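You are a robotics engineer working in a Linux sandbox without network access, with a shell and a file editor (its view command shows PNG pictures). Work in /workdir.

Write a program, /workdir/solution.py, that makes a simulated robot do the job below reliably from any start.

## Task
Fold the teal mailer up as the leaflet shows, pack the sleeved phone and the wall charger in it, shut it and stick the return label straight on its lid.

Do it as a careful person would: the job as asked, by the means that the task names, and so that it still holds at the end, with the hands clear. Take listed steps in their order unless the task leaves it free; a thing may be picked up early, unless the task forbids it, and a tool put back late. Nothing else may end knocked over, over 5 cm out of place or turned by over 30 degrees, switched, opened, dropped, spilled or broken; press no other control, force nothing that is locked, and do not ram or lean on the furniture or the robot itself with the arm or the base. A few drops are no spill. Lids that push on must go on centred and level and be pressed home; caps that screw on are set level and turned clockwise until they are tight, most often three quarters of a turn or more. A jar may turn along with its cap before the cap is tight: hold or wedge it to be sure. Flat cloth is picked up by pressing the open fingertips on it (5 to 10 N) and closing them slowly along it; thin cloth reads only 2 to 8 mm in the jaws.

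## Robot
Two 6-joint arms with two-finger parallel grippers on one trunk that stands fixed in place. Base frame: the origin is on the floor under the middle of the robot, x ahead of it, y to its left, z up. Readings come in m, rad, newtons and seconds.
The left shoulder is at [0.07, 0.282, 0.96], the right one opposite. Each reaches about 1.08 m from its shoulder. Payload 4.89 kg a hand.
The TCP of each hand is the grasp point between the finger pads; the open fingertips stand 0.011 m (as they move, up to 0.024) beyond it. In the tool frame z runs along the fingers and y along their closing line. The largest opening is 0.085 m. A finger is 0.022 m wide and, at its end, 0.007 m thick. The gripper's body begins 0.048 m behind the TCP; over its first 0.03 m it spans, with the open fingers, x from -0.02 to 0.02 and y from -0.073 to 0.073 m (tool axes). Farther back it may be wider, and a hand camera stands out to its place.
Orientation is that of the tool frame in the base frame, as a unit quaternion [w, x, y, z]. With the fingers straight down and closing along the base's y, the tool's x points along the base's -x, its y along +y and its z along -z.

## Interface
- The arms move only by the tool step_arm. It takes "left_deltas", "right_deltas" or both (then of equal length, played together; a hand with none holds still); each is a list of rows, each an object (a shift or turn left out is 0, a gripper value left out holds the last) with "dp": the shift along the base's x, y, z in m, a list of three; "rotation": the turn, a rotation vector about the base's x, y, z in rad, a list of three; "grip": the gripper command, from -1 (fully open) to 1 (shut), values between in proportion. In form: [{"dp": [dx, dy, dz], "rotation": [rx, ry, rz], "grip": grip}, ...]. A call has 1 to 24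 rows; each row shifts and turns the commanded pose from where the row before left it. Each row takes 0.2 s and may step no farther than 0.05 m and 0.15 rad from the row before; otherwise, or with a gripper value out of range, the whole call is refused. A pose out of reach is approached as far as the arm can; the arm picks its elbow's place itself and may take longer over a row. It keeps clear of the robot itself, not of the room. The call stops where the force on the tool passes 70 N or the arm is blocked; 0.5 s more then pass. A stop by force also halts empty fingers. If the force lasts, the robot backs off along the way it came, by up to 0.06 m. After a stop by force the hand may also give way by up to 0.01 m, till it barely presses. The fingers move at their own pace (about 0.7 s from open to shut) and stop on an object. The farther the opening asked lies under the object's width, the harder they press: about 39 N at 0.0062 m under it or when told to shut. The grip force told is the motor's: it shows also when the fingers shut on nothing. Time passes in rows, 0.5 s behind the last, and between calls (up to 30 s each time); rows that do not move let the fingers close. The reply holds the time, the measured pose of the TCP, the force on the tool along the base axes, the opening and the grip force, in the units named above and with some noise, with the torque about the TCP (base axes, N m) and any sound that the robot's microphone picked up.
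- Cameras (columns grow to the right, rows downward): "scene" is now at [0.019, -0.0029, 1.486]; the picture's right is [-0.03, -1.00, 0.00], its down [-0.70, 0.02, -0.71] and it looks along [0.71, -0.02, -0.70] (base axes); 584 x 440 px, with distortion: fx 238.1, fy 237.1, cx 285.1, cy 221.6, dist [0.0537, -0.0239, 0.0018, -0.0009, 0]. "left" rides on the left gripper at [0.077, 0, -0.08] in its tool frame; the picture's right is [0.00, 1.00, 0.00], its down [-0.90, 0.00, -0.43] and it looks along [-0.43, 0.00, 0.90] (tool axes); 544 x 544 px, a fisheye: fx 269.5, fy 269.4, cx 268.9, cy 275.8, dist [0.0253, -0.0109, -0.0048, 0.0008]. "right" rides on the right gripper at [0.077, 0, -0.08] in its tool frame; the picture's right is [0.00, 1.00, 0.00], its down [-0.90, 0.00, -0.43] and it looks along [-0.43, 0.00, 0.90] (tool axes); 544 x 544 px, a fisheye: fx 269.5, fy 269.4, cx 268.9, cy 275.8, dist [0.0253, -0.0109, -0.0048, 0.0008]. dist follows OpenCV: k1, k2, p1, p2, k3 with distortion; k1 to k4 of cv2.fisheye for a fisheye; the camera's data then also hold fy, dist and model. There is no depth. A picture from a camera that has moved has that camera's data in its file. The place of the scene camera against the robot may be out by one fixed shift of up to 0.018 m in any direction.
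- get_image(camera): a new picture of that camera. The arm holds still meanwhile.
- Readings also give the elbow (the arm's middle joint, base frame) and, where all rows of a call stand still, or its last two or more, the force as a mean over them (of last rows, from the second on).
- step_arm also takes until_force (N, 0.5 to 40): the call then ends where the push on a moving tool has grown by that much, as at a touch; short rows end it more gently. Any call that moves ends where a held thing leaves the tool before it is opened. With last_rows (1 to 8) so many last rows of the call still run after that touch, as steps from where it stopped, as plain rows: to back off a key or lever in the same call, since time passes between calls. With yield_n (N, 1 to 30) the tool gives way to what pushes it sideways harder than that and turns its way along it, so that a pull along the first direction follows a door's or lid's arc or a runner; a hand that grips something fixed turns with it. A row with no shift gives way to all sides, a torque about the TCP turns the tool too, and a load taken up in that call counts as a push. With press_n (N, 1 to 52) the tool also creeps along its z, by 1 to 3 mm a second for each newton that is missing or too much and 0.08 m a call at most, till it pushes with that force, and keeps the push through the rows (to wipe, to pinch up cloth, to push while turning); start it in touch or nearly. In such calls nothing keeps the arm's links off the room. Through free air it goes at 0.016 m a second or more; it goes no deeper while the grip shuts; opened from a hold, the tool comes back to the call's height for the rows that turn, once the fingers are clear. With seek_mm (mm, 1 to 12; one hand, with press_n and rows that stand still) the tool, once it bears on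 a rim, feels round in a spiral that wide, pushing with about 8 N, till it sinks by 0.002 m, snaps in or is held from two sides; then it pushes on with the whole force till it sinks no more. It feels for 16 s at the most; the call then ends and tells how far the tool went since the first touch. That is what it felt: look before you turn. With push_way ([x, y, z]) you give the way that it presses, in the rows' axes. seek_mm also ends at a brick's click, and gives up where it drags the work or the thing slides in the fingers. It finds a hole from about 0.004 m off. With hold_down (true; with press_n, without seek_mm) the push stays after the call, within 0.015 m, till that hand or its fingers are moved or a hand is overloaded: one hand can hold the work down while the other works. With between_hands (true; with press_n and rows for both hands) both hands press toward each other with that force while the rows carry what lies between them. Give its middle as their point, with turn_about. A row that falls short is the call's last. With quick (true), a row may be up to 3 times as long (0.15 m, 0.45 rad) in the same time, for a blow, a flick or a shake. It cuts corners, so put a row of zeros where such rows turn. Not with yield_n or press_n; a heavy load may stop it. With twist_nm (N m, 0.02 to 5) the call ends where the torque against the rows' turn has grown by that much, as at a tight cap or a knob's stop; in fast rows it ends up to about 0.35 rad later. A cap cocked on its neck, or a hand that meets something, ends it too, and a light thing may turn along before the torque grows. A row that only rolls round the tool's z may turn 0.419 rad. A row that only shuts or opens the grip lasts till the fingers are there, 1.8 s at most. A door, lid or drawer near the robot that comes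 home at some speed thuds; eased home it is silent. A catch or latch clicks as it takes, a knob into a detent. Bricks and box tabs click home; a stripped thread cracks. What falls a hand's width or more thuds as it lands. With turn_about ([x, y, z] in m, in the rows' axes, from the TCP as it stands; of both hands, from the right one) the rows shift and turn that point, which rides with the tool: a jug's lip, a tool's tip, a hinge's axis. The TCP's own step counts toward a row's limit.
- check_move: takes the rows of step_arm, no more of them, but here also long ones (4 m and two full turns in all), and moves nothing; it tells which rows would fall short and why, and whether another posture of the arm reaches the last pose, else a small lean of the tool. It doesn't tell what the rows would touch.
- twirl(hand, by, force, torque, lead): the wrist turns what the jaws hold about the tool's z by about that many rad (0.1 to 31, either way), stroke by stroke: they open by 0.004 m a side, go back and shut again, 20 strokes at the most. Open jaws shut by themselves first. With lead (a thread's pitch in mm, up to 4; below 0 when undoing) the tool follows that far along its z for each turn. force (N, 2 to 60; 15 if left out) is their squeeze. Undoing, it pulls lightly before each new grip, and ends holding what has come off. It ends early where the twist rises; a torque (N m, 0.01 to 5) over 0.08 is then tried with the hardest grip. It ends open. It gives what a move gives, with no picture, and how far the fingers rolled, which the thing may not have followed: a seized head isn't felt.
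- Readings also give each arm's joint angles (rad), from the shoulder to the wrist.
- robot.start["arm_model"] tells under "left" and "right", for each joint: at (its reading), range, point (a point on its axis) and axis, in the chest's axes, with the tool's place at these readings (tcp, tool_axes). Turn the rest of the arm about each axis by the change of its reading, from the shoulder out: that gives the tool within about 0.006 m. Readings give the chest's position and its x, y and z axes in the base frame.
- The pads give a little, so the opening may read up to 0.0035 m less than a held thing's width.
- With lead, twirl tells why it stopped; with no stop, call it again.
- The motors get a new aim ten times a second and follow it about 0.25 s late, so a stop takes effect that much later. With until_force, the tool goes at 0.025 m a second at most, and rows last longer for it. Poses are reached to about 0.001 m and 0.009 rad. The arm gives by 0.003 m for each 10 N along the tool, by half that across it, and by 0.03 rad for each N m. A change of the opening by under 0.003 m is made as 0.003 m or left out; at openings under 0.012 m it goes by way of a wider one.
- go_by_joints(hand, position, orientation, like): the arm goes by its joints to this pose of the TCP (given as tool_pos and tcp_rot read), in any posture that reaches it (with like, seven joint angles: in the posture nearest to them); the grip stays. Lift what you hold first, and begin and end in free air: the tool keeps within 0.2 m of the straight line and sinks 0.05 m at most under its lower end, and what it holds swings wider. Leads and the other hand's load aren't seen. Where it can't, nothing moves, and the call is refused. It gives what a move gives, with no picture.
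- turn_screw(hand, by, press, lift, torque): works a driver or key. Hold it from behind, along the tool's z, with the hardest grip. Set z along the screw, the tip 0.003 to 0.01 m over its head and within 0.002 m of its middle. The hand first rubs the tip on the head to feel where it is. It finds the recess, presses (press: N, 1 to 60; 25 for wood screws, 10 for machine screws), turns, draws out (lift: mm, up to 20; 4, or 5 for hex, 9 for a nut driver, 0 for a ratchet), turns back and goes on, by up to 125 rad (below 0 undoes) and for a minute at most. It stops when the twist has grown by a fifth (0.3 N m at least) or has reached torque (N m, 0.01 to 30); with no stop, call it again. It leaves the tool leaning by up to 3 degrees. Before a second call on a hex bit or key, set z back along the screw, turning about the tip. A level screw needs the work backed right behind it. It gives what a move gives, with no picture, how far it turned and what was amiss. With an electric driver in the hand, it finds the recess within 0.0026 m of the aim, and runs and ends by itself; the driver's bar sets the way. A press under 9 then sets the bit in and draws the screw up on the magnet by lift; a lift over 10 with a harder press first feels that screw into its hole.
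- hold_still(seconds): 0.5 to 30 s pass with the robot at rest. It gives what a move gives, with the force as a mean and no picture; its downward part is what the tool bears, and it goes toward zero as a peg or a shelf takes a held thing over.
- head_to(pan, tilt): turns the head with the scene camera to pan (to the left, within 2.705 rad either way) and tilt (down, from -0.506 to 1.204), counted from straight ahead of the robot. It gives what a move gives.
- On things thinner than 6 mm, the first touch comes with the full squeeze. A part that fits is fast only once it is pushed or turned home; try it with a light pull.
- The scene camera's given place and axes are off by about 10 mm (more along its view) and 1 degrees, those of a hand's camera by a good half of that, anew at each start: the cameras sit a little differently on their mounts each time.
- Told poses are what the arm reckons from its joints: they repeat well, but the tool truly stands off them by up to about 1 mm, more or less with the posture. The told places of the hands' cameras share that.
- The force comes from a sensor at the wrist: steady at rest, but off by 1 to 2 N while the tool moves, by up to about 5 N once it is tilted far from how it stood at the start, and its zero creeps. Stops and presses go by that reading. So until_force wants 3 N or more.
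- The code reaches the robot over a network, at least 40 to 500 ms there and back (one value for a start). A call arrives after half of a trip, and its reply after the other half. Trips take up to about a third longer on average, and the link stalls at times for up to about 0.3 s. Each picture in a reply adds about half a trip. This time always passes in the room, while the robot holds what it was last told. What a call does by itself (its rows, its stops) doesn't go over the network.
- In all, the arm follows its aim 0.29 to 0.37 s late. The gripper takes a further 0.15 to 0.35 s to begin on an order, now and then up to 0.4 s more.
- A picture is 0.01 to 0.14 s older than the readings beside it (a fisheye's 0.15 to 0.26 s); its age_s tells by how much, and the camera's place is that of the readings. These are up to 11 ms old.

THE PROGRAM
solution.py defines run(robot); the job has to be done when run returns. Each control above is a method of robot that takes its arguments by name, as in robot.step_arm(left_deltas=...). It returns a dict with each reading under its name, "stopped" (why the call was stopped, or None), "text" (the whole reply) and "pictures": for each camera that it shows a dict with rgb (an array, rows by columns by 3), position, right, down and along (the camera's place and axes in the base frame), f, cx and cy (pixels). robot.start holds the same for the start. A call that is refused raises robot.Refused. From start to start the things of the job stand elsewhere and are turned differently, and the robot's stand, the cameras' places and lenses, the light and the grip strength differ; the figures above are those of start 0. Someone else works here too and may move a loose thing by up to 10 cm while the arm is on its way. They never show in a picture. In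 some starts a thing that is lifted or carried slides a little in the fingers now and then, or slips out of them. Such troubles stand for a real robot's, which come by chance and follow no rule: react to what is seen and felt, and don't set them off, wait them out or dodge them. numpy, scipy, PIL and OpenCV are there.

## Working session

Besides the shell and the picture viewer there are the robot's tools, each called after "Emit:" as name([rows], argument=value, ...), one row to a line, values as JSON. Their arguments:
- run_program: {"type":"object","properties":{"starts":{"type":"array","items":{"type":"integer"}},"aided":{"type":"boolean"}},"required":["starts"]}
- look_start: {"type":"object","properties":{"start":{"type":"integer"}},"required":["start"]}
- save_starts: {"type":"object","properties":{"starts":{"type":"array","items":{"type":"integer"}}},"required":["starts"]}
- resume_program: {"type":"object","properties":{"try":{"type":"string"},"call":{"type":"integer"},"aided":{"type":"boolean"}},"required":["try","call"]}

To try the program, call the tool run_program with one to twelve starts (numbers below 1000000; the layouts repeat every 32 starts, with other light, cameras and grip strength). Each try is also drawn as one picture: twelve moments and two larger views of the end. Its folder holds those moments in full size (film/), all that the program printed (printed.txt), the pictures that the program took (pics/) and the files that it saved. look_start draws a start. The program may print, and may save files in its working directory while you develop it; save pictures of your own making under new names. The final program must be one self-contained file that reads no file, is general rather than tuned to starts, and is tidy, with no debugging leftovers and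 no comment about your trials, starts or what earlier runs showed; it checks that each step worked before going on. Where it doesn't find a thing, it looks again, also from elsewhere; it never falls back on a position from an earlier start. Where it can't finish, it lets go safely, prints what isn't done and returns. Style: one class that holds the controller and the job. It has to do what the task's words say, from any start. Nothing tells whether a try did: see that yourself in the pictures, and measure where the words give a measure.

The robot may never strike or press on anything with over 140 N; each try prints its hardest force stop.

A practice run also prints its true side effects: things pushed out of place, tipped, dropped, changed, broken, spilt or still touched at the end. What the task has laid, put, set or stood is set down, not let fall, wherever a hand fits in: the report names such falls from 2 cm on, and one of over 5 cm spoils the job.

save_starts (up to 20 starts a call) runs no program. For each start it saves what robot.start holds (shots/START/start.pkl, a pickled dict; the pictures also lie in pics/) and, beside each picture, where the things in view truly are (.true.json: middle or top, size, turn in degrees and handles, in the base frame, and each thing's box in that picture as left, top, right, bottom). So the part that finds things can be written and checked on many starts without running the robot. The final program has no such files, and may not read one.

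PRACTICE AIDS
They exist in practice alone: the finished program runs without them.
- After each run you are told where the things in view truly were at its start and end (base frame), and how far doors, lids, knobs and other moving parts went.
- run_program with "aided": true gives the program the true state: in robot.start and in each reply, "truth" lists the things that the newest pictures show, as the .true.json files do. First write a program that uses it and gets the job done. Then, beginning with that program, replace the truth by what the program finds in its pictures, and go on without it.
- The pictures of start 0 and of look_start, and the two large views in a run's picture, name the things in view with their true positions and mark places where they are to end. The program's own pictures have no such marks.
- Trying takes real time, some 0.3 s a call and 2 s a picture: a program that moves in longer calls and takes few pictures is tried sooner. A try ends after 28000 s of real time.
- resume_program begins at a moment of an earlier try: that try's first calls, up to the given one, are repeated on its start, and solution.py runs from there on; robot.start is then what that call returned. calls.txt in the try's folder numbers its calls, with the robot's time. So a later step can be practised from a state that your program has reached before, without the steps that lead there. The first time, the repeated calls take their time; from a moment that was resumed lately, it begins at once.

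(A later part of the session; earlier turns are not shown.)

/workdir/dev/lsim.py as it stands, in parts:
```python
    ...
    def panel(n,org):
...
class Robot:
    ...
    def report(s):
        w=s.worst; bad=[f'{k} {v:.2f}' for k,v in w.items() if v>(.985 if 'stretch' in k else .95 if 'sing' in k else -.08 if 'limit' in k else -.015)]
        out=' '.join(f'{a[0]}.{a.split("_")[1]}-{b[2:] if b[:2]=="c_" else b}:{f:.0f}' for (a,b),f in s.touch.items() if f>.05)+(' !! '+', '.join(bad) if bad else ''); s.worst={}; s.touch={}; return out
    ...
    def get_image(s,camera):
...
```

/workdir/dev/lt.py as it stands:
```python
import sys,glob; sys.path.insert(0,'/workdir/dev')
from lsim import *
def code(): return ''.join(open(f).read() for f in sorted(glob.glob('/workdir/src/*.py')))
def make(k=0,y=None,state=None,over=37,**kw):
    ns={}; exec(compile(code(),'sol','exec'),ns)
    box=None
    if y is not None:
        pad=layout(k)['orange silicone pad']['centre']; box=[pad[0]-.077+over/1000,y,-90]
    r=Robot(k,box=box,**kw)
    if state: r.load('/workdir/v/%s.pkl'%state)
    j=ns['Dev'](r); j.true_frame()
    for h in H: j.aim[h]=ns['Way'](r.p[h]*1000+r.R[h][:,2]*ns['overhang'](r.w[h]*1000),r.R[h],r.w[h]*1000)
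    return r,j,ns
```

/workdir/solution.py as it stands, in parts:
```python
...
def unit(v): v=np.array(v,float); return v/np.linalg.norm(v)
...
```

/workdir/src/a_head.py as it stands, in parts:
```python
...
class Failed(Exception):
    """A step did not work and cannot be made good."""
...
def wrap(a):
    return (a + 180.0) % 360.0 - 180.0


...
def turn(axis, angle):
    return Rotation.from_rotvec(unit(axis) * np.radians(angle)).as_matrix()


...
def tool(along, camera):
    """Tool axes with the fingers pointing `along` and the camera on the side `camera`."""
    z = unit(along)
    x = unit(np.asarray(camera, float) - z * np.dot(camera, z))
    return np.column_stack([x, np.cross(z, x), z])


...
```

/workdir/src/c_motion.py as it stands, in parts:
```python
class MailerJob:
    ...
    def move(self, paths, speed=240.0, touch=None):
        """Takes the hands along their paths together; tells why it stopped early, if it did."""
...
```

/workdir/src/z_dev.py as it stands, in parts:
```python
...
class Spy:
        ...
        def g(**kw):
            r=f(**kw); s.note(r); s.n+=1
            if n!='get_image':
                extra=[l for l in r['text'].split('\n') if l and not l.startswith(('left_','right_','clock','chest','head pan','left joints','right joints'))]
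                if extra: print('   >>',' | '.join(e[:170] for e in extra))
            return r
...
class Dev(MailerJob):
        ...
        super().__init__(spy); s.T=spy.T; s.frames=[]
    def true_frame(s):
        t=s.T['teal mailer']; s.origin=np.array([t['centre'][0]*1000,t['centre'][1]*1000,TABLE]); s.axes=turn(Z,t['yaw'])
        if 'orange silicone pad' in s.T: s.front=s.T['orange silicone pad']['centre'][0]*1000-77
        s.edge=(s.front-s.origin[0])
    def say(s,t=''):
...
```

View /workdir/start0/pics/000_scene.png

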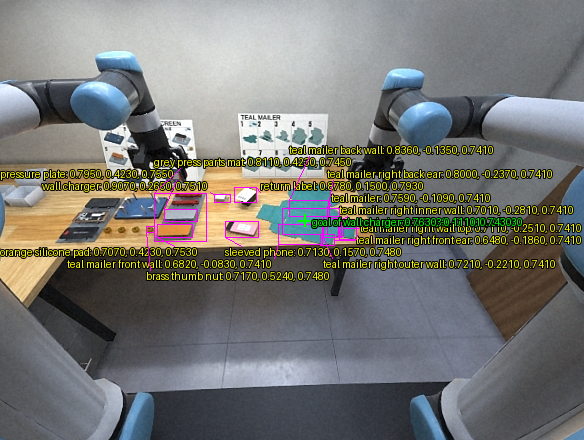

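View /workdir/v/mosaic.png

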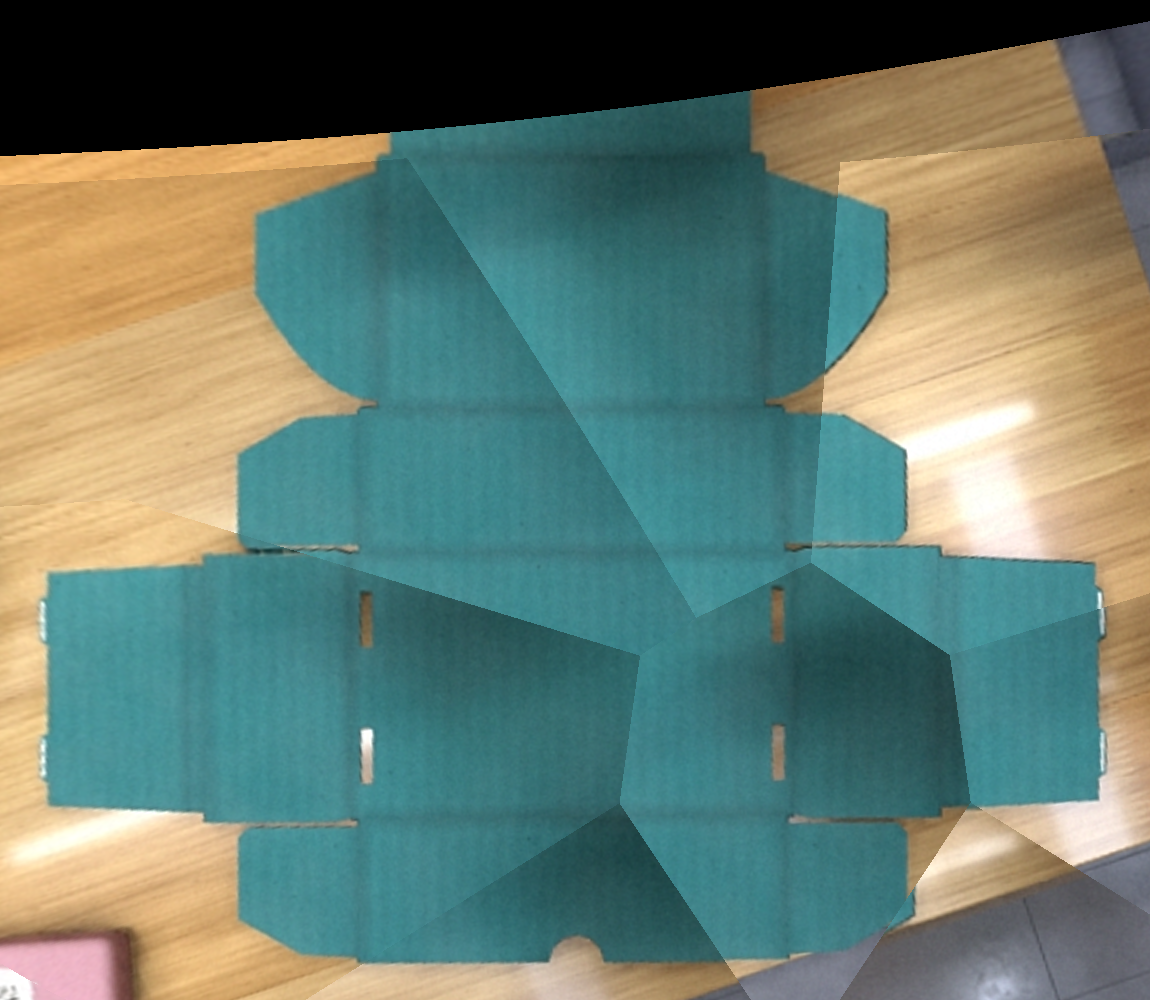

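```bash
cd /workdir/dev; python3 layouts.py; sed -n 1,87p base1.py
```

```text
 0 edge 0.63 right -0.377 |   129   268 -109 |    83   534   75 |   277   642  -97 |   248   527 -120
 1 edge 0.63 right -0.477 |   121   305  -53 |   130   586  169 |   247   669   -4 |   257   586 -124
 2 edge 0.58 right -0.577 |    86   304  -97 |   338   658 -174 |   284   462  -73 |   253   570 -101
 3 edge 0.63 right -0.327 |   115   338 -126 |    56   550  -85 |   348   597 -154 |   338   518 -110
 4 edge 0.58 right -0.377 |   211   251   36 |   160   607   22 |   289   485  152 |   293   623 -110
 5 edge 0.63 right -0.477 |   108   350 -103 |   173   624  -35 |   327   591 -109 |   292   487  -88
 6 edge 0.58 right -0.427 |   129   323 -120 |   155   585   82 |   244   632  -64 |   366   485 -119
 7 edge 0.58 right -0.377 |   140   294  -95 |   121   622  107 |   360   652 -149 |   299   568 -103
 8 edge 0.58 right -0.527 |   140   257  -94 |   230   592 -161 |   395   540   94 |   291   470  -62
 9 edge 0.68 right -0.477 |   110   193  -69 |    90   629  166 |   199   429  -63 |   311   603  -72
10 edge 0.58 right -0.427 |   115   290 -115 |    94   539    3 |   310   628  -31 |   197   581  -77
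11 edge 0.63 right -0.527 |   170   317   43 |   112   587 -107 |   381   530  -74 |   235   589  -61
12 edge 0.63 right -0.427 |   155   298 -107 |   124   622   70 |   246   557  -40 |   283   457 -129
13 edge 0.63 right -0.477 |   162   268  -47 |   155   549  159 |   206   666   11 |   322   576  -79
14 edge 0.63 right -0.427 |   162   250  140 |   187   617   93 |   118   489  -50 |   220   472 -105
15 edge 0.73 right -0.477 |   159   185   62 |    77   572  100 |   224   677  -15 |   196   544  -98
16 edge 0.68 right -0.477 |   132   234 -145 |   241   506 -177 |   140   665  -94 |   368   562 -121
17 edge 0.58 right -0.477 |   209   264  145 |   107   604   61 |    60   483   12 |   322   539  -84
18 edge 0.63 right -0.377 |   122   267 -109 |   266   577 -102 |   175   579   78 |   351   502  -82
19 edge 0.58 right -0.477 |   109   279 -109 |   190   609  179 |   321   416   70 |   332   525 -119
20 edge 0.68 right -0.527 |    89   276  -98 |   135   594  -31 |   309   690   -1 |   291   605  -99
21 edge 0.58 right -0.427 |   145   301  -73 |   213   629   55 |   212   506   18 |   334   537  -73
22 edge 0.63 right -0.377 |   156   311  -96 |   237   632  177 |    62   603   79 |   269   509  -78
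23 edge 0.58 right -0.477 |   165   342 -111 |   108   606 -169 |   285   640   60 |   326   524 -117
24 edge 0.63 right -0.527 |   154   266 -127 |   101   578  -61 |   350   615   26 |   261   516 -115
25 edge 0.63 right -0.327 |   129   251  -71 |   100   620 -124 |   247   555 -168 |   251   663  -94
26 edge 0.58 right -0.477 |   125   260  -84 |    96   642 -158 |   244   640  163 |   312   547 -126
27 no pad ['teal mailer', 'sleeved phone', 'teal mailer inside', 'wall charger', 'return label', 'teal mailer front wall', 'teal mailer right front ear', 'teal mailer left front ear', 'teal mailer right outer wall', 'teal mailer right wall top', 'teal mailer left outer wall', 'teal mailer right inner wall', 'teal mailer left wall top', 'teal mailer back wall', 'teal mailer right back ear', 'teal mailer left inner wall']
27 edge 0.63 right -0.377 |   119   280  -77 |    99   621  -13 |   414   603  -71 |   246   526  -62
28 edge 0.58 right -0.377 |   158   268 -112 |    96   622  -94 |   253   588   30 |   353   512 -117
29 no pad ['teal mailer', 'sleeved phone', 'teal mailer inside', 'wall charger', 'return label', 'teal mailer right front ear', 'teal mailer front wall', 'teal mailer right outer wall', 'teal mailer right wall top', 'teal mailer right inner wall', 'teal mailer left front ear', 'teal mailer right back ear', 'teal mailer back wall', 'teal mailer left outer wall', 'teal mailer left wall top', 'teal mailer left back ear']
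29 edge 0.63 right -0.377 |    94   223  -90 |    90   547   92 |    20   494  -99 |   242   608 -118
30 no pad ['teal mailer', 'sleeved phone', 'teal mailer inside', 'wall charger', 'return label', 'teal mailer front wall', 'teal mailer right front ear', 'teal mailer left front ear', 'teal mailer right outer wall', 'teal mailer right wall top', 'teal mailer left outer wall', 'teal mailer right inner wall', 'teal mailer left wall top', 'teal mailer back wall', 'teal mailer right back ear', 'teal mailer left inner wall']
30 edge 0.63 right -0.377 |   121   226  -59 |    47   557   50 |   213   575  -37 |   240   475  -98
31 edge 0.63 right -0.477 |   157   313 -105 |    52   526  -71 |    91   660    0 |   290   536  -83
import numpy as np, json, time
from scipy.spatial.transform import Rotation as Rot
def R_of(q): return Rot.from_quat([q[1],q[2],q[3],q[0]]).as_matrix()
def rv(v): return Rot.from_rotvec(v).as_matrix()
def Rz(a): return rv([0,0,np.radians(a)])
def Ry(a): return rv([0,np.radians(a),0])
def Rx(a): return rv([np.radians(a),0,0])
def unit(v): v=np.array(v,float); return v/np.linalg.norm(v)
def ori(z,cam):
    z=unit(z); x=np.array(cam,float); x=unit(x-z*(x@z)); return np.column_stack([x,np.cross(z,x),z])
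def tipoff(w): return 0.011+np.sqrt(0.0575**2-(w/2-0.0055)**2)-0.044
def gcmd(w): return float(np.clip(1-2*w/0.085,-1,1))
H=('left','right')
np.set_printoptions(precision=1,suppress=True,linewidth=200)
SHORT={'front wall':'F','back wall':'B','lid':'Lid','tuck flap':'Tuck'}
for s_,S_ in (('left','l'),('right','r')):
    for a_,b_ in (('front ear','FE'),('back ear','BE'),('outer wall','O'),('wall top','T'),('inner wall','I'),('lid wing','W')): SHORT[s_+' '+a_]=S_+b_
class B:
    """positions in mm in the box frame, of the fingertip"""
    def __init__(s,robot):
        s.r=robot; s.last=robot.start
        if 'left_tool_pos' not in s.last: s.last=robot.hold_still(seconds=0.5)
        s.p={};s.R={};s.w={}
        for h in H: s.sync(h); s.w[h]=s.last[h+'_opening']
        s.T={}; s.note(robot.start); s.note(s.last)
        if 'teal mailer' not in s.T: s.pic('scene')
        s.frame()
    def frame(s):
        t=s.T['teal mailer']; s.o=np.array([t['centre'][0],t['centre'][1],0.74]); s.Rb=Rz(t['yaw'])
    def note(s,r):
        t=r.get('truth')
        if t is None: return {}
        t=t['things'] if isinstance(t,dict) else t
        d={x['name']:x for x in t}; s.T.update(d); return d
    def angles(s,d): return {SHORT[n[12:]]:round(t['now'],1) for n,t in sorted(d.items()) if n[12:] in SHORT}
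    def fmt(s,a): return ' '.join(f'{k}={v}' for k,v in a.items() if abs(v)>0.25)
    def sync(s,h):
        s.p[h]=np.array(s.last[h+'_tool_pos']); s.R[h]=R_of(s.last[h+'_tcp_rot'])
    def tip(s,h):
        R=R_of(s.last[h+'_tcp_rot']); return s.Rb.T@(np.array(s.last[h+'_tool_pos'])+R[:,2]*tipoff(s.last[h+'_opening'])-s.o)*1000
    def ctip(s,h): return s.Rb.T@(s.p[h]+s.R[h][:,2]*tipoff(s.w[h])-s.o)*1000
    def force(s,h): return s.Rb.T@np.array(s.last[h+'_contact_force'])
    def rows(s,h,way,v,w):
        out=[];p0=s.p[h]+s.R[h][:,2]*tipoff(s.w[h]);R0=s.R[h];pp=s.p[h];RR=R0;w0=s.w[h]
        for wp in way:
            p=p0 if wp[0] is None else s.o+s.Rb@np.array(wp[0],float)/1000
            R=R0 if len(wp)<2 or wp[1] is None else s.Rb@wp[1]
            w1=w0 if len(wp)<3 or wp[2] is None else wp[2]/1000
            r=Rot.from_matrix(R@R0.T).as_rotvec()
            n=max(1,int(np.ceil(max(np.linalg.norm(p-p0)/(v/1000),np.linalg.norm(r)/w)-1e-6)))
            for i in range(1,n+1):
                Ri=rv(r*i/n)@R0; wi=w0+(w1-w0)*i/n; pi=p0+(p-p0)*i/n-Ri[:,2]*tipoff(wi)
                row=dict(dp=list(pi-pp),rotation=list(Rot.from_matrix(Ri@RR.T).as_rotvec()))
                if w1!=w0: row['grip']=gcmd(wi)
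                out.append((row,pi,Ri,wi)); pp,RR=pi,Ri
            p0,R0,w0=p,R,w1
        return out
    def go(s,left=None,right=None,v=30,w=0.14,say=None,**kw):
        rs={h:s.rows(h,way if isinstance(way,list) else [way],v,w) for h,way in (('left',left),('right',right)) if way is not None}
        n=max(len(x) for x in rs.values())
        for h in rs: rs[h]+=[({},)+rs[h][-1][1:]]*(n-len(rs[h]))
        if 'push_way' in kw: kw['push_way']=list(s.Rb@unit(kw['push_way']))
        for i in range(0,n,24):
            s.last=s.r.step_arm(**{h+'_deltas':[x[0] for x in rs[h][i:i+24]] for h in rs},**kw)
            extra=[l for l in s.last['text'].split('\n') if not l.startswith(('left_','right_','clock','chest','head pan','left joints','right joints'))]
            if extra: print('   >>',' | '.join(e[:130] for e in extra))
            for h in rs:
                _,s.p[h],s.R[h],s.w[h]=rs[h][min(i+23,n-1)]
                free=np.linalg.norm(s.last[h+'_contact_force'])<2.5; err=s.p[h]-s.last[h+'_tool_pos']
                if s.last['stopped'] or kw or 'out of reach' in s.last['text'] or (free and np.linalg.norm(err)>0.004):
                    if not kw and not s.last['stopped']: print('   >> short',h,err*1000)
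                    s.sync(h)
            if s.last['stopped']: break
        if say is not None: s.say(say)
        return s.last
    def say(s,t=''):
        print('%6.1f'%s.last['clock'],t,' '.join(f"{h[0]}:{s.tip(h)} F{s.force(h)} w{s.last[h+'_opening']*1000:.1f}" for h in H),s.fmt(s.angles(s.note(s.last))))
    def wait(s,t=0.5,say=None):
        s.last=s.r.hold_still(seconds=t)
        if say is not None: s.say(say)
    def pic(s,*cs):
        a={}
        for c in cs:
            r=s.r.get_image(camera=c); a.update(s.angles(s.note(r)))
        t=s.T['teal mailer']
        if hasattr(s,'o'): print('      pic',cs,s.fmt(a),'box',s.Rb.T@(np.array(t['centre'])-s.o)*1000,t['yaw'],t['tilt'])
        return a
```

View /workdir/v/a.png

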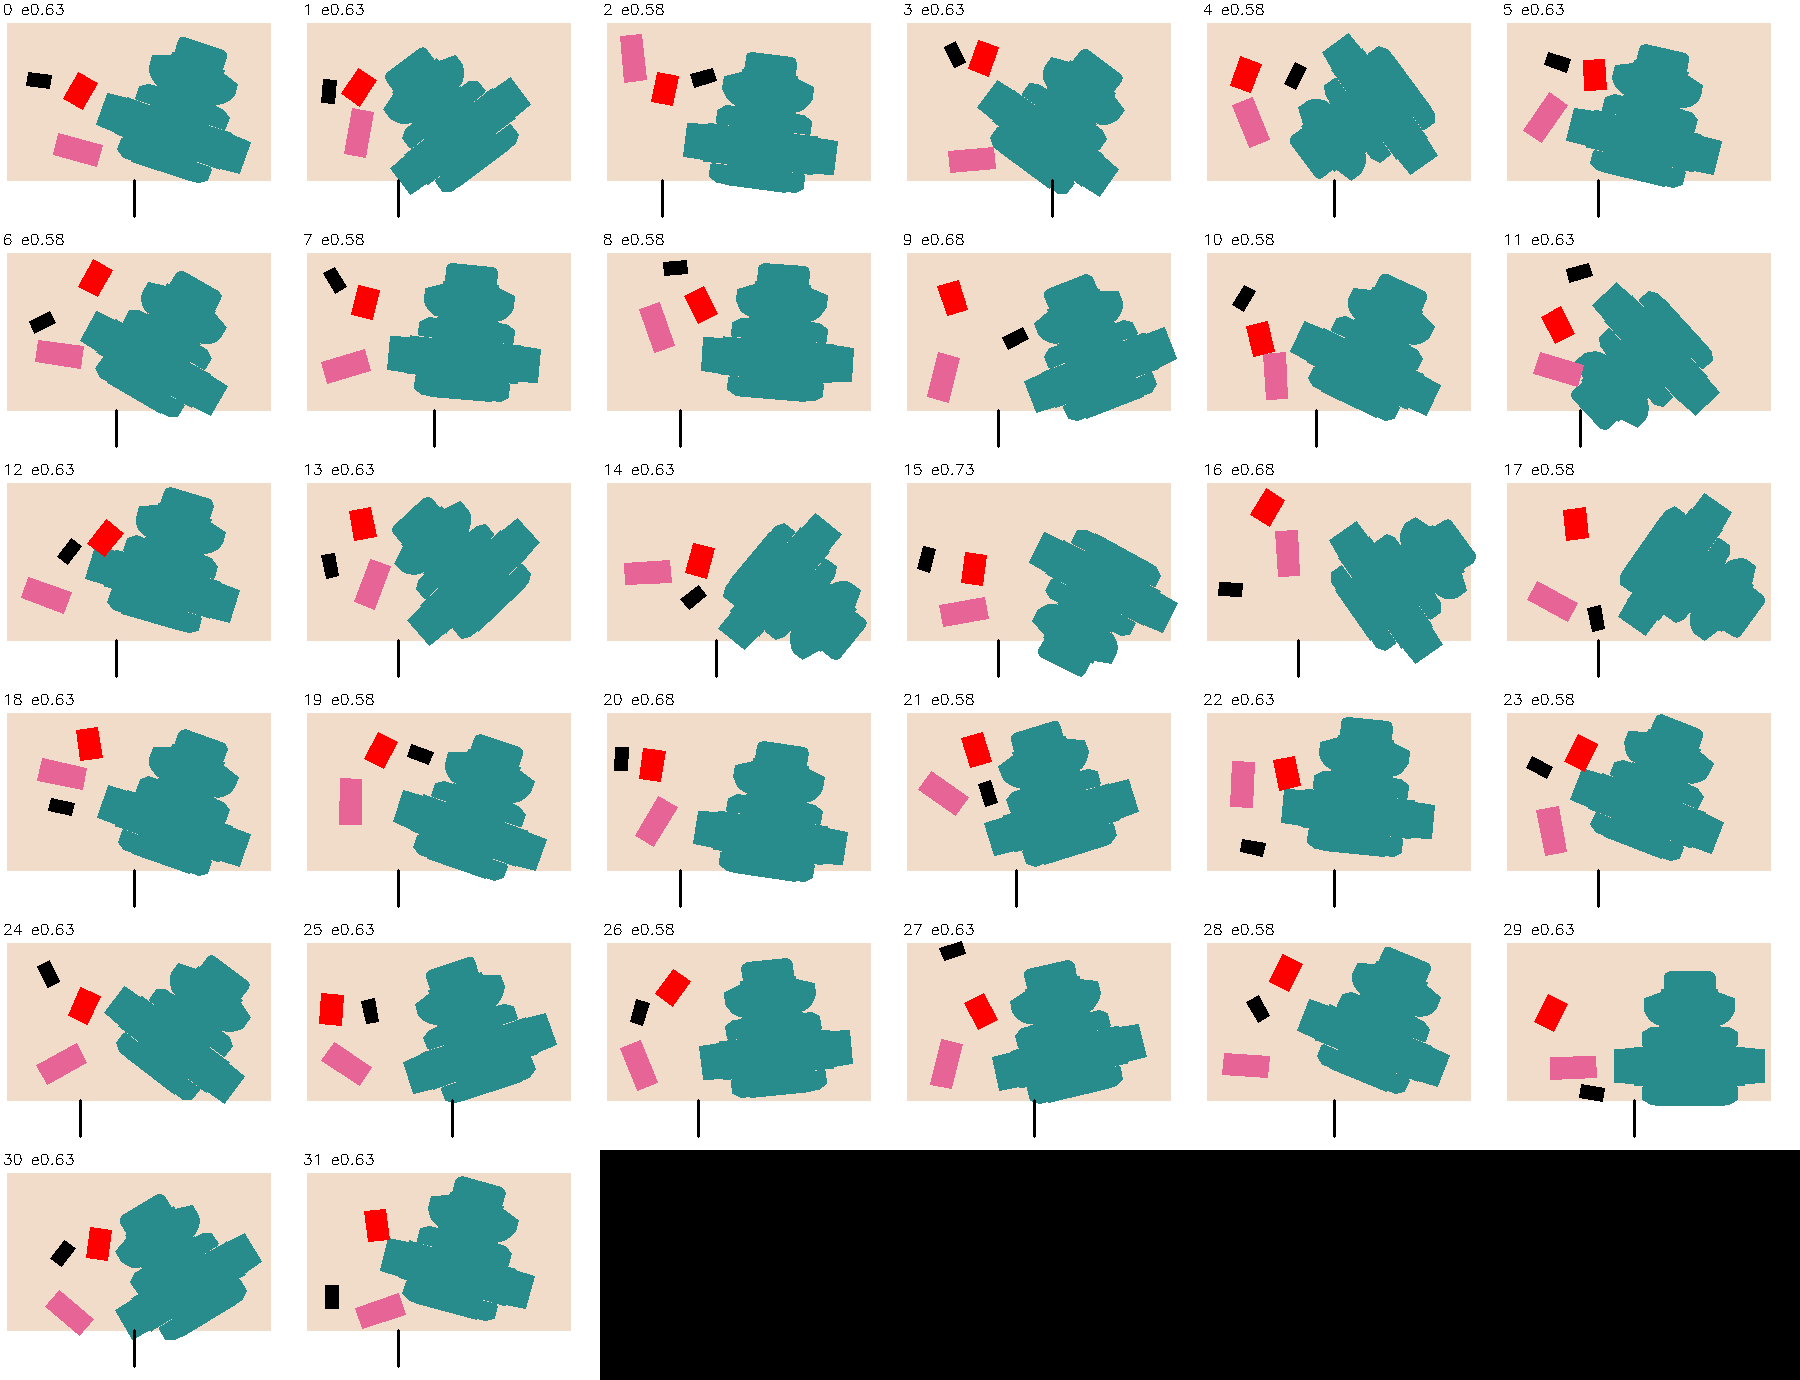

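```bash
cd /workdir; cat > src/b_card.py <<'EOF'


def rectangle(x0, x1, y0, y1):
    return np.array([(x0, y0), (x1, y0), (x1, y1), (x0, y1)], float)


def panels():
    """The panels of the flat blank, parents first: parent, a point and the axis of the crease, outline."""
    out = {'base': (None, None, None, rectangle(-88, 88, -52.5, 52.5)),
           'front': ('base', (0, -52.5), -X, rectangle(-84.7, 84.7, -110, -52.5)),
           'back': ('base', (0, 52.5), X, rectangle(-84.7, 84.7, 52.5, 111)),
           'lid': ('back', (0, 111), X, rectangle(-77, 77, 111, 212)),
           'flap': ('lid', (0, 212), X, np.array([(-71, 212), (71, 212), (71, 248), (67, 258), (57, 263),
                                                  (-57, 263), (-67, 258), (-71, 248)], float))}
    ear = np.array([(84.7, 55.5), (128, 55.5), (131.5, 59), (131.5, 93), (110, 107), (84.7, 108)])
    wing = np.array([(77, 113), (92, 116), (108, 127), (119, 141), (125, 155), (125, 187), (77, 204)])
    inner = np.array([(153, -49), (209, -46), (209, 46), (153, 49)])
    for hand, s in SIDE.items():
        for name, parent, outline in (('front ear', 'front', ear * [1, -1]), ('back ear', 'back', ear),
                                      ('outer', 'base', rectangle(88, 146.5, -52.5, 52.5)),
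                                      ('top', hand + ' outer', rectangle(146.5, 153, -52.5, 52.5)),
                                      ('inner', hand + ' top', inner), ('wing', 'lid', wing)):
            out[f'{hand} {name}'] = (parent, (s * outline[0, 0], 0), -s * Y, outline * [s, 1.0])
    return out


PANELS = panels()

# A thing on the table: the middle of its top, the heading of its length, and length, width and height.
Thing = namedtuple('Thing', 'top yaw size')


def flat(yaw):
    return turn(Z, yaw)[:2, :2]


def footprint(thing):
    """Points all round the outline of a thing."""
    corners = rectangle(-0.5, 0.5, -0.5, 0.5) * thing.size[:2] @ flat(thing.yaw).T + thing.top[:2]
    return np.vstack([np.linspace(a, b, 6, endpoint=False) for a, b in zip(corners, np.roll(corners, 1, 0))])


def distance_to(outline, points):
    """How far each point lies outside a convex outline; below 0 inside."""
    a, edge = outline, np.roll(outline, -1, 0) - outline
    off = points[:, None] - a
    along = np.clip((off * edge).sum(-1) / (edge * edge).sum(-1), 0, 1)
    distance = np.linalg.norm(off - along[..., None] * edge, axis=-1).min(1)
    side = edge[:, 0] * off[..., 1] - edge[:, 1] * off[..., 0]
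    return np.where((side > 0).all(1) | (side < 0).all(1), -distance, distance)


def clearance(pose, points):
    """The room between the flat blank at (x, y, yaw) and the nearest of these points."""
    points = (points - pose[:2]) @ flat(pose[2])
    return min(distance_to(panel[3], points).min() for panel in PANELS.values())
EOF
cat > src/d_align.py <<'EOF'

    # ------------------------------------------------------------------ laying the blank ready

    def pose(self):
        return np.array([*self.origin[:2], np.degrees(np.arctan2(self.axes[1, 0], self.axes[0, 0]))])

    def obstacles(self):
        return np.vstack([footprint(thing) for thing in self.things.values()])

    def work_pose(self):
        """Square to the table, the front wall over its edge, as near the middle as the things allow."""
        points = self.obstacles()
        for y in np.arange(-120.0, self.table_right + 165, -5):
            if clearance(np.array([self.table_front + 25, y, -90]), points) > 35:
                break
        return np.array([self.table_front + 25, y, -90])

    def drag_route(self, goal):
        """Poses from here to the goal, swerving to the right as far as the things require."""
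        start, points, best = self.pose(), self.obstacles(), None
        change = np.array([*(goal - start)[:2], wrap(goal[2] - start[2])])
        t = np.linspace(0, 1, 25)[:, None]
        pivot = np.array([0.0, 50.0])
        ends = [pose[:2] + flat(pose[2]) @ pivot for pose in (start, goal)]
        for swerve in range(0, 160, 15):
            yaws = start[2] + change[2] * np.clip((t[:, 0] - 0.12 * (swerve > 0)) / (1 - 0.2 * (swerve > 0)), 0, 1)
            pivots = ends[0] + t * (ends[1] - ends[0]) - [0, swerve] * np.minimum(1, np.minimum(5 * t, 5 - 5 * t))
            route = np.array([[*(p - flat(yaw) @ pivot), yaw] for p, yaw in zip(pivots, yaws)])
            room = [clearance(pose, points) for pose in route]
            score = min(0.0, *(np.array(room) - np.minimum(20, room[0] + 60 * t[:, 0] - 1)))
            if pivots[:, 1].min() < self.table_right + 90 and best:
                break
            if best is None or score > best[0] + 0.5:
                best = score, route
        return best[1]

    def drag_spots(self, route):
        """Two spots of the blank that stay over the table and in reach, one for each hand."""
        grid = np.array([(x, y) for x in range(-140, 141, 20) for y in range(-90, 200, 20)], float)
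        grid = grid[[clearance(np.zeros(3), spot + rectangle(-14, 14, -14, 14)[[i]]) < 0.1 and
                     clearance(np.zeros(3), spot + rectangle(-14, 14, -14, 14)[[(i + 1) % 4]]) < 0.1 and
                     clearance(np.zeros(3), spot + rectangle(-14, 14, -14, 14)[[(i + 2) % 4]]) < 0.1 and
                     clearance(np.zeros(3), spot + rectangle(-14, 14, -14, 14)[[(i + 3) % 4]]) < 0.1 for i in (0,) for spot in grid]]
        tracks = np.array([grid @ flat(pose[2]).T + pose[:2] for pose in route])
        usable = ((tracks[..., 0] > self.table_front + 22) & (tracks[..., 1] > self.table_right + 22)).all(0)
        reach = {hand: np.linalg.norm(tracks - [60, -420 * s], axis=-1).max(0) for hand, s in SIDE.items()}
        apart = (tracks[:, :, None, 1] - tracks[:, None, :, 1]).min(0)
        score = np.minimum(apart, 190) - np.maximum(reach['left'] - 900, 0)[:, None] - np.maximum(reach['right'] - 900, 0)
        score = score - 0.1 * np.linalg.norm((grid[:, None] + grid) / 2 - [0, 40], axis=-1)
        score[~usable], score[:, ~usable] = -1e3, -1e3
        left, right = np.unravel_index(score.argmax(), score.shape)
        return {'left': grid[left], 'right': grid[right]}, score.max()

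    def drag(self, route):
        """Both hands press on the blank and slide it along as much of the route as one hold allows."""
        for count in range(len(route), 3, -2):
            spots, score = self.drag_spots(route[:count])
            if score > 120:
                break
        route = route[:count]
        down, slide, up = {}, {}, {}
        for hand, s in SIDE.items():
            rot = tool([0.25, s * 0.36, -1], [-1, 0, 0])
            track = [np.array([*(flat(pose[2]) @ spots[hand] + pose[:2]), TABLE + CARD]) for pose in route]
            rise = 11 * abs(rot[2, 0]) + 7.3 * abs(rot[2, 1])
            down[hand] = [Way(track[0] + 100 * Z, rot, SHUT), Way(track[0] + (rise + 8) * Z),
                          Way(track[0] + (rise - 4) * Z, speed=50)]
            every = max(1, int(12 * len(route) / max(1, np.abs(np.diff(route, axis=0)).sum(0) @ [1, 1, 2])))
            slide[hand] = [Way(point + (rise - 4) * Z, speed=1e4) for point in track[:0:-every][::-1]]
            up[hand] = [Way(track[-1] + (rise + 8) * Z, speed=60), Way(track[-1] + 110 * Z)]
        self.move({hand: path[:1] for hand, path in down.items()})
        self.move({hand: path[1:] for hand, path in down.items()})
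        self.say('pressed %s %s' % (spots, route[-1]))
        self.move(slide)
        self.say('slid')
        self.move(up)

    def lay_ready(self):
        goal = self.work_pose()
        for _ in range(8):
            self.find_blank()
            error = self.pose() - goal
            print('goal', goal, 'pose', self.pose())
            if abs(error[0]) < 4 and abs(error[1]) < 12 and abs(wrap(error[2])) < 2:
                return
            self.drag(self.drag_route(goal))
        raise Failed('the blank could not be laid at the edge of the table')
EOF
python3 - <<'EOF'
s=open('/workdir/src/z_dev.py').read()
s=s.replace("""    def true_frame(s):""","""    def true_things(s):
        T=s.T; g=lambda n,size:Thing(np.array([*T[n]['centre'][:2],0])*1000+Z*(TABLE+size[2]),T[n]['yaw'],np.array(size,float))
        s.things={'phone':g('sleeved phone',(126,59,17)),'charger':g('wall charger',(64,36,22)),'label':g('return label',(60,85,52.5))}
        l=s.things['label']; s.things['block']=Thing(l.top+turn(Z,l.yaw)@[0,17.5,0],l.yaw,np.array([40,66,52.]))
        pad=T.get('orange silicone pad',{'centre':[.707,.423]})['centre']; s.table_front=pad[0]*1000-77; s.table_right=pad[1]*1000-800
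    def find_blank(s): s.true_frame()
    def true_frame(s):""")
s=s.replace("""        if 'orange silicone pad' in s.T: s.front=s.T['orange silicone pad']['centre'][0]*1000-77
        s.edge=(s.front-s.origin[0])""","""        if not hasattr(s,'table_front'): s.true_things()
        s.edge=(s.table_front-s.origin[0])""")
open('/workdir/src/z_dev.py','w').write(s)
EOF
cat > dev/t2.py <<'EOF'
from lt import *
import time
for k in map(int,sys.argv[1:]):
    r,j,ns=make(k); t=time.time()
    try: j.lay_ready()
    except ns['Failed'] as e: print('FAILED',e)
    print(k,r.d.time,time.time()-t,r.report())
EOF
cd dev; python3 t2.py 0 1 4 15
```

```text
goal [ 655. -155.  -90.] pose [ 759. -109. -109.]
  3.9 #2 pressed {'left': array([-100.,   10.]), 'right': array([100.,  70.])} [ 655. -155.  -90.]:  box(-0 0 y0 t0) l(-100 10 7)F(-2 -2 14)w1 r(99 70 7)F(3 -0 13)w1
        r.pad-rBE:14 l.pad-lO:14
  9.3 #3 slid:  box(70 -75 y18 t0) l(-18 -102 8)F(1 3 9)w1 r(149 20 8)F(3 4 13)w1
        r.pad-rBE:14 l.pad-lO:18
goal [ 655. -155.  -90.] pose [ 664.6 -150.   -91.4]
 12.9 #6 pressed {'left': array([-100.,   10.]), 'right': array([100.,  70.])} [ 655. -155.  -90.]:  box(0 0 y0 t0) l(-100 10 7)F(-3 -1 14)w1 r(100 70 7)F(2 -1 13)w1
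        r.pad-rBE:14 l.pad-lO:14
 13.9 #7 slid:  box(2 -4 y1 t0) l(-96 4 8)F(-3 4 12)w1 r(101 67 8)F(-1 3 10)w1
        r.pad-rBE:13 l.pad-lO:14
goal [ 655. -155.  -90.] pose [ 659.5 -152.8  -90.5]
 17.5 #10 pressed {'left': array([-100.,   10.]), 'right': array([100.,  70.])} [ 655. -155.  -90.]:  box(0 0 y0 t0) l(-100 10 7)F(-3 -1 14)w1 r(100 70 7)F(2 -1 13)w1
        r.pad-rBE:14 l.pad-lO:14
 18.3 #11 slid:  box(0 -0 y0 t0) l(-99 9 8)F(-3 3 12)w1 r(100 70 8)F(-0 2 10)w1
        r.pad-rBE:13 l.pad-lO:14
goal [ 655. -155.  -90.] pose [ 658.5 -153.2  -90.4]
0 19.700000000001094 11.868640422821045 r.pad-rBE:10 l.pad-lO:12
goal [ 655. -155.  -90.] pose [ 751. -172.  -53.]
  3.9 #2 pressed {'left': array([-100.,   70.]), 'right': array([100.,  10.])} [ 655. -155.  -90.]:  box(0 0 y-0 t0) l(-99 70 7)F(-3 0 13)w1 r(100 10 7)F(1 -3 14)w1
        l.pad-lBE:14 r.pad-rO:14
  9.3 #3 slid:  box(-57 -62 y-32 t0) l(-107 52 8)F(-1 3 12)w1 r(16 -113 8)F(3 3 10)w1
        l.pad-lBE:13 r.pad-rO:14
goal [ 655. -155.  -90.] pose [ 665.6 -163.9  -85.2]
 13.1 #6 pressed {'left': array([-100.,   10.]), 'right': array([100.,  70.])} [ 655. -155.  -90.]:  box(0 0 y0 t0) l(-100 10 7)F(-3 -1 14)w1 r(100 70 7)F(2 -1 13)w1
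        l.pad-lBE:12 r.pad-rO:10 r.pad-rBE:14 l.pad-lO:14
 14.3 #7 slid:  box(-5 -6 y-3 t0) l(-105 10 8)F(2 0 10)w1 r(96 57 8)F(2 5 11)w1
        r.pad-rBE:13 l.pad-lO:14
goal [ 655. -155.  -90.] pose [ 658.6 -159.1  -88.3]
1 15.699999999996738 9.632925987243652 r.pad-rBE:11 l.pad-lO:10
goal [ 605. -120.  -90.] pose [ 791. -126.   36.]
  3.7 #2 pressed {'left': array([-40., 190.]), 'right': array([ 40., -30.])} [ 624.2 -138.6  -76.3]:  box(0 -0 y0 t0) l(-40 190 7)F(0 3 14)w1 r(40 -30 8)F(-3 -1 14)w1
        r.pad-base:15 l.pad-Lid:14
  8.3 #3 slid:  box(-160 54 y-93 t0) l(50 56 7)F(2 8 18)w2 r(-182 57 8)F(-0 -7 14)w1
        r.pad-base:18 l.pad-Lid:23
goal [ 605. -120.  -90.] pose [ 628.7 -175.9  -57.8]
 12.5 #6 pressed {'left': array([-100.,   70.]), 'right': array([100.,  10.])} [ 605. -120.  -90.]:  box(0 0 y-0 t0) l(-99 70 7)F(-3 0 13)w1 r(100 10 7)F(1 -3 14)w1
        r.pad-base:14 l.pad-Lid:18 l.pad-lBE:14 r.pad-rO:14
 15.5 #7 slid:  box(-47 3 y-26 t0) l(-106 119 7)F(-1 -3 12)w1 r(35 -31 8)F(6 2 12)w1
        l.pad-lBE:13 r.pad-rO:15
goal [ 605. -120.  -90.] pose [ 605.4 -133.6  -84. ]
 19.3 #10 pressed {'left': array([-100.,   10.]), 'right': array([100.,  70.])} [ 605. -120.  -90.]:  box(0 0 y0 t0) l(-100 10 7)F(-3 -1 14)w1 r(100 70 7)F(2 -1 13)w1
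        l.pad-lBE:12 r.pad-rO:12 r.pad-rBE:14 l.pad-lO:14
 20.5 #11 slid:  box(-7 1 y-3 t0) l(-107 19 7)F(3 -4 10)w1 r(94 65 8)F(3 3 12)w1
        r.pad-rBE:13 l.pad-lO:14
goal [ 605. -120.  -90.] pose [ 605.7 -125.8  -87.5]
 24.1 #14 pressed {'left': array([-100.,   10.]), 'right': array([100.,  70.])} [ 605. -120.  -90.]:  box(0 0 y0 t0) l(-100 10 7)F(-3 -1 14)w1 r(100 70 7)F(2 -1 13)w1
        r.pad-rBE:14 l.pad-lO:14
 24.9 #15 slid:  box(-0 0 y-0 t0) l(-100 12 7)F(3 -3 11)w1 r(98 69 8)F(3 3 12)w1
        r.pad-rBE:13 l.pad-lO:14
goal [ 605. -120.  -90.] pose [ 605.5 -124.5  -88.1]
4 26.30000000000916 15.313265800476074 r.pad-rBE:12 l.pad-lO:11
goal [ 755. -220.  -90.] pose [ 889. -292.   62.]
  4.1 #2 pressed {'left': array([  0., 150.]), 'right': array([-100.,  -70.])} [ 841.4 -301.4   11.3]:  box(0 -0 y0 t0) l(-0 150 7)F(2 3 14)w1 r(-99 -70 7)F(-3 -0 13)w1
        r.pad-lFE:14 l.pad-Lid:14
  6.3 #3 slid:  box(-34 31 y-43 t0) l(81 134 7)F(-3 3 12)w1 r(-146 66 7)F(0 -5 9)w1
        r.pad-lFE:13 l.pad-Lid:17 r.pad-lO:8
goal [ 755. -220.  -90.] pose [ 845.5 -306.9   18.1]
 10.5 #6 pressed {'left': array([-40., 170.]), 'right': array([ 40., -90.])} [ 788.1 -280.2  -35.9]:  box(0 -0 y0 t0) l(-40 170 7)F(-1 3 14)w1 r(40 -90 7)F(-2 -2 13)w1
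        r.pad-lFE:2 l.pad-Lid:14 r.pad-lO:8 r.pad-F:14
 13.5 #7 slid:  box(-46 27 y-45 t0) l(63 175 7)F(-5 3 15)w1 r(-90 -45 8)F(4 -5 11)w1
        r.pad-F:13 l.pad-Lid:17
goal [ 755. -220.  -90.] pose [ 792.4 -295.   -27. ]
 17.7 #10 pressed {'left': array([-80.,  90.]), 'right': array([140., -10.])} [ 756.  -227.1  -84.7]: rT=1 box(0 0 y0 t0) l(-80 90 7)F(-2 2 13)w1 r(140 -9 7)F(-0 -3 14)w1
        r.pad-F:11 l.pad-Lid:15 l.pad-lBE:14 r.pad-rO:14
 22.7 #11 slid:  box(-61 25 y-49 t0) l(-31 156 7)F(-4 -2 13)w1 r(8 -78 8)F(5 -0 12)w1
        l.pad-lBE:14 r.pad-rO:14
goal [ 755. -220.  -90.] pose [ 748.9 -244.4  -76.2]
 26.5 #14 pressed {'left': array([-100.,   30.]), 'right': array([100.,  50.])} [ 755. -220.  -90.]: rT=0 box(0 0 y0 t0) l(-100 30 7)F(-3 -1 14)w1 r(100 50 7)F(2 -2 14)w1
        l.pad-lBE:13 r.pad-rO:14 l.pad-lO:14
 28.1 #15 slid:  box(-13 10 y-9 t0) l(-109 60 7)F(1 -5 12)w1 r(89 42 8)F(4 3 12)w1
        l.pad-lO:14 r.pad-rO:14
goal [ 755. -220.  -90.] pose [ 754.8 -228.1  -86.1]
 31.7 #18 pressed {'left': array([-100.,   10.]), 'right': array([100.,  70.])} [ 755. -220.  -90.]:  box(0 0 y0 t0) l(-100 10 7)F(-3 -1 14)w1 r(100 70 7)F(2 -1 13)w1
        l.pad-lO:14 r.pad-rO:12 r.pad-rBE:14
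 32.7 #19 slid:  box(-2 1 y-1 t0) l(-102 14 7)F(3 -4 11)w1 r(97 68 8)F(3 3 12)w1
        r.pad-rBE:13 l.pad-lO:14
goal [ 755. -220.  -90.] pose [ 755.2 -224.9  -87.7]
 36.3 #22 pressed {'left': array([-100.,   10.]), 'right': array([100.,  70.])} [ 755. -220.  -90.]:  box(0 0 y0 t0) l(-100 10 7)F(-3 -1 14)w1 r(100 70 7)F(2 -1 13)w1
        r.pad-rBE:14 l.pad-lO:14
 37.1 #23 slid:  box(-0 0 y-0 t0) l(-100 11 7)F(2 -4 11)w1 r(98 70 8)F(3 2 12)w1
        r.pad-rBE:13 l.pad-lO:14
goal [ 755. -220.  -90.] pose [ 755.1 -224.   -88.1]
15 38.50000000000097 25.000086069107056 r.pad-rBE:12 l.pad-lO:11
```

```bash
cd /workdir; cat > dev/build.py <<'EOF'
"""build.py: solution.py = src/* + the run() body read from stdin (dev runs)"""
import sys,glob
body=sys.stdin.read()
code=''.join(open(f).read() for f in sorted(glob.glob('/workdir/src/*.py')))
open('/workdir/solution.py','w').write(code+'\n\n'+body)
compile(code+'\n\n'+body,'s','exec')
EOF
python3 - <<'EOF'
s=open('/workdir/src/d_align.py').read()
s=s.replace("""            up[hand] = [Way(track[-1] + (rise + 8) * Z, speed=60), Way(track[-1] + 110 * Z)]
""","""            beyond = track[-1] + 3.0 * unit(track[-1] - track[-2] + 1e-6 * X)       # the arm gives by this much
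            slide[hand].append(Way(beyond + (rise - 4) * Z))
            up[hand] = [Way(beyond + (rise + 8) * Z, speed=60), Way(beyond + 110 * Z)]
""")
open('/workdir/src/d_align.py','w').write(s)
EOF
python3 dev/build.py <<'EOF'
def run(robot):
    j=Dev(robot); j.true_frame()
    def fb():
        j.robot.get_image(camera='scene'); j.true_frame()
    j.find_blank=fb
    try: j.lay_ready()
    except Failed as e: print(e)
EOF
```

```text
(no output)
```

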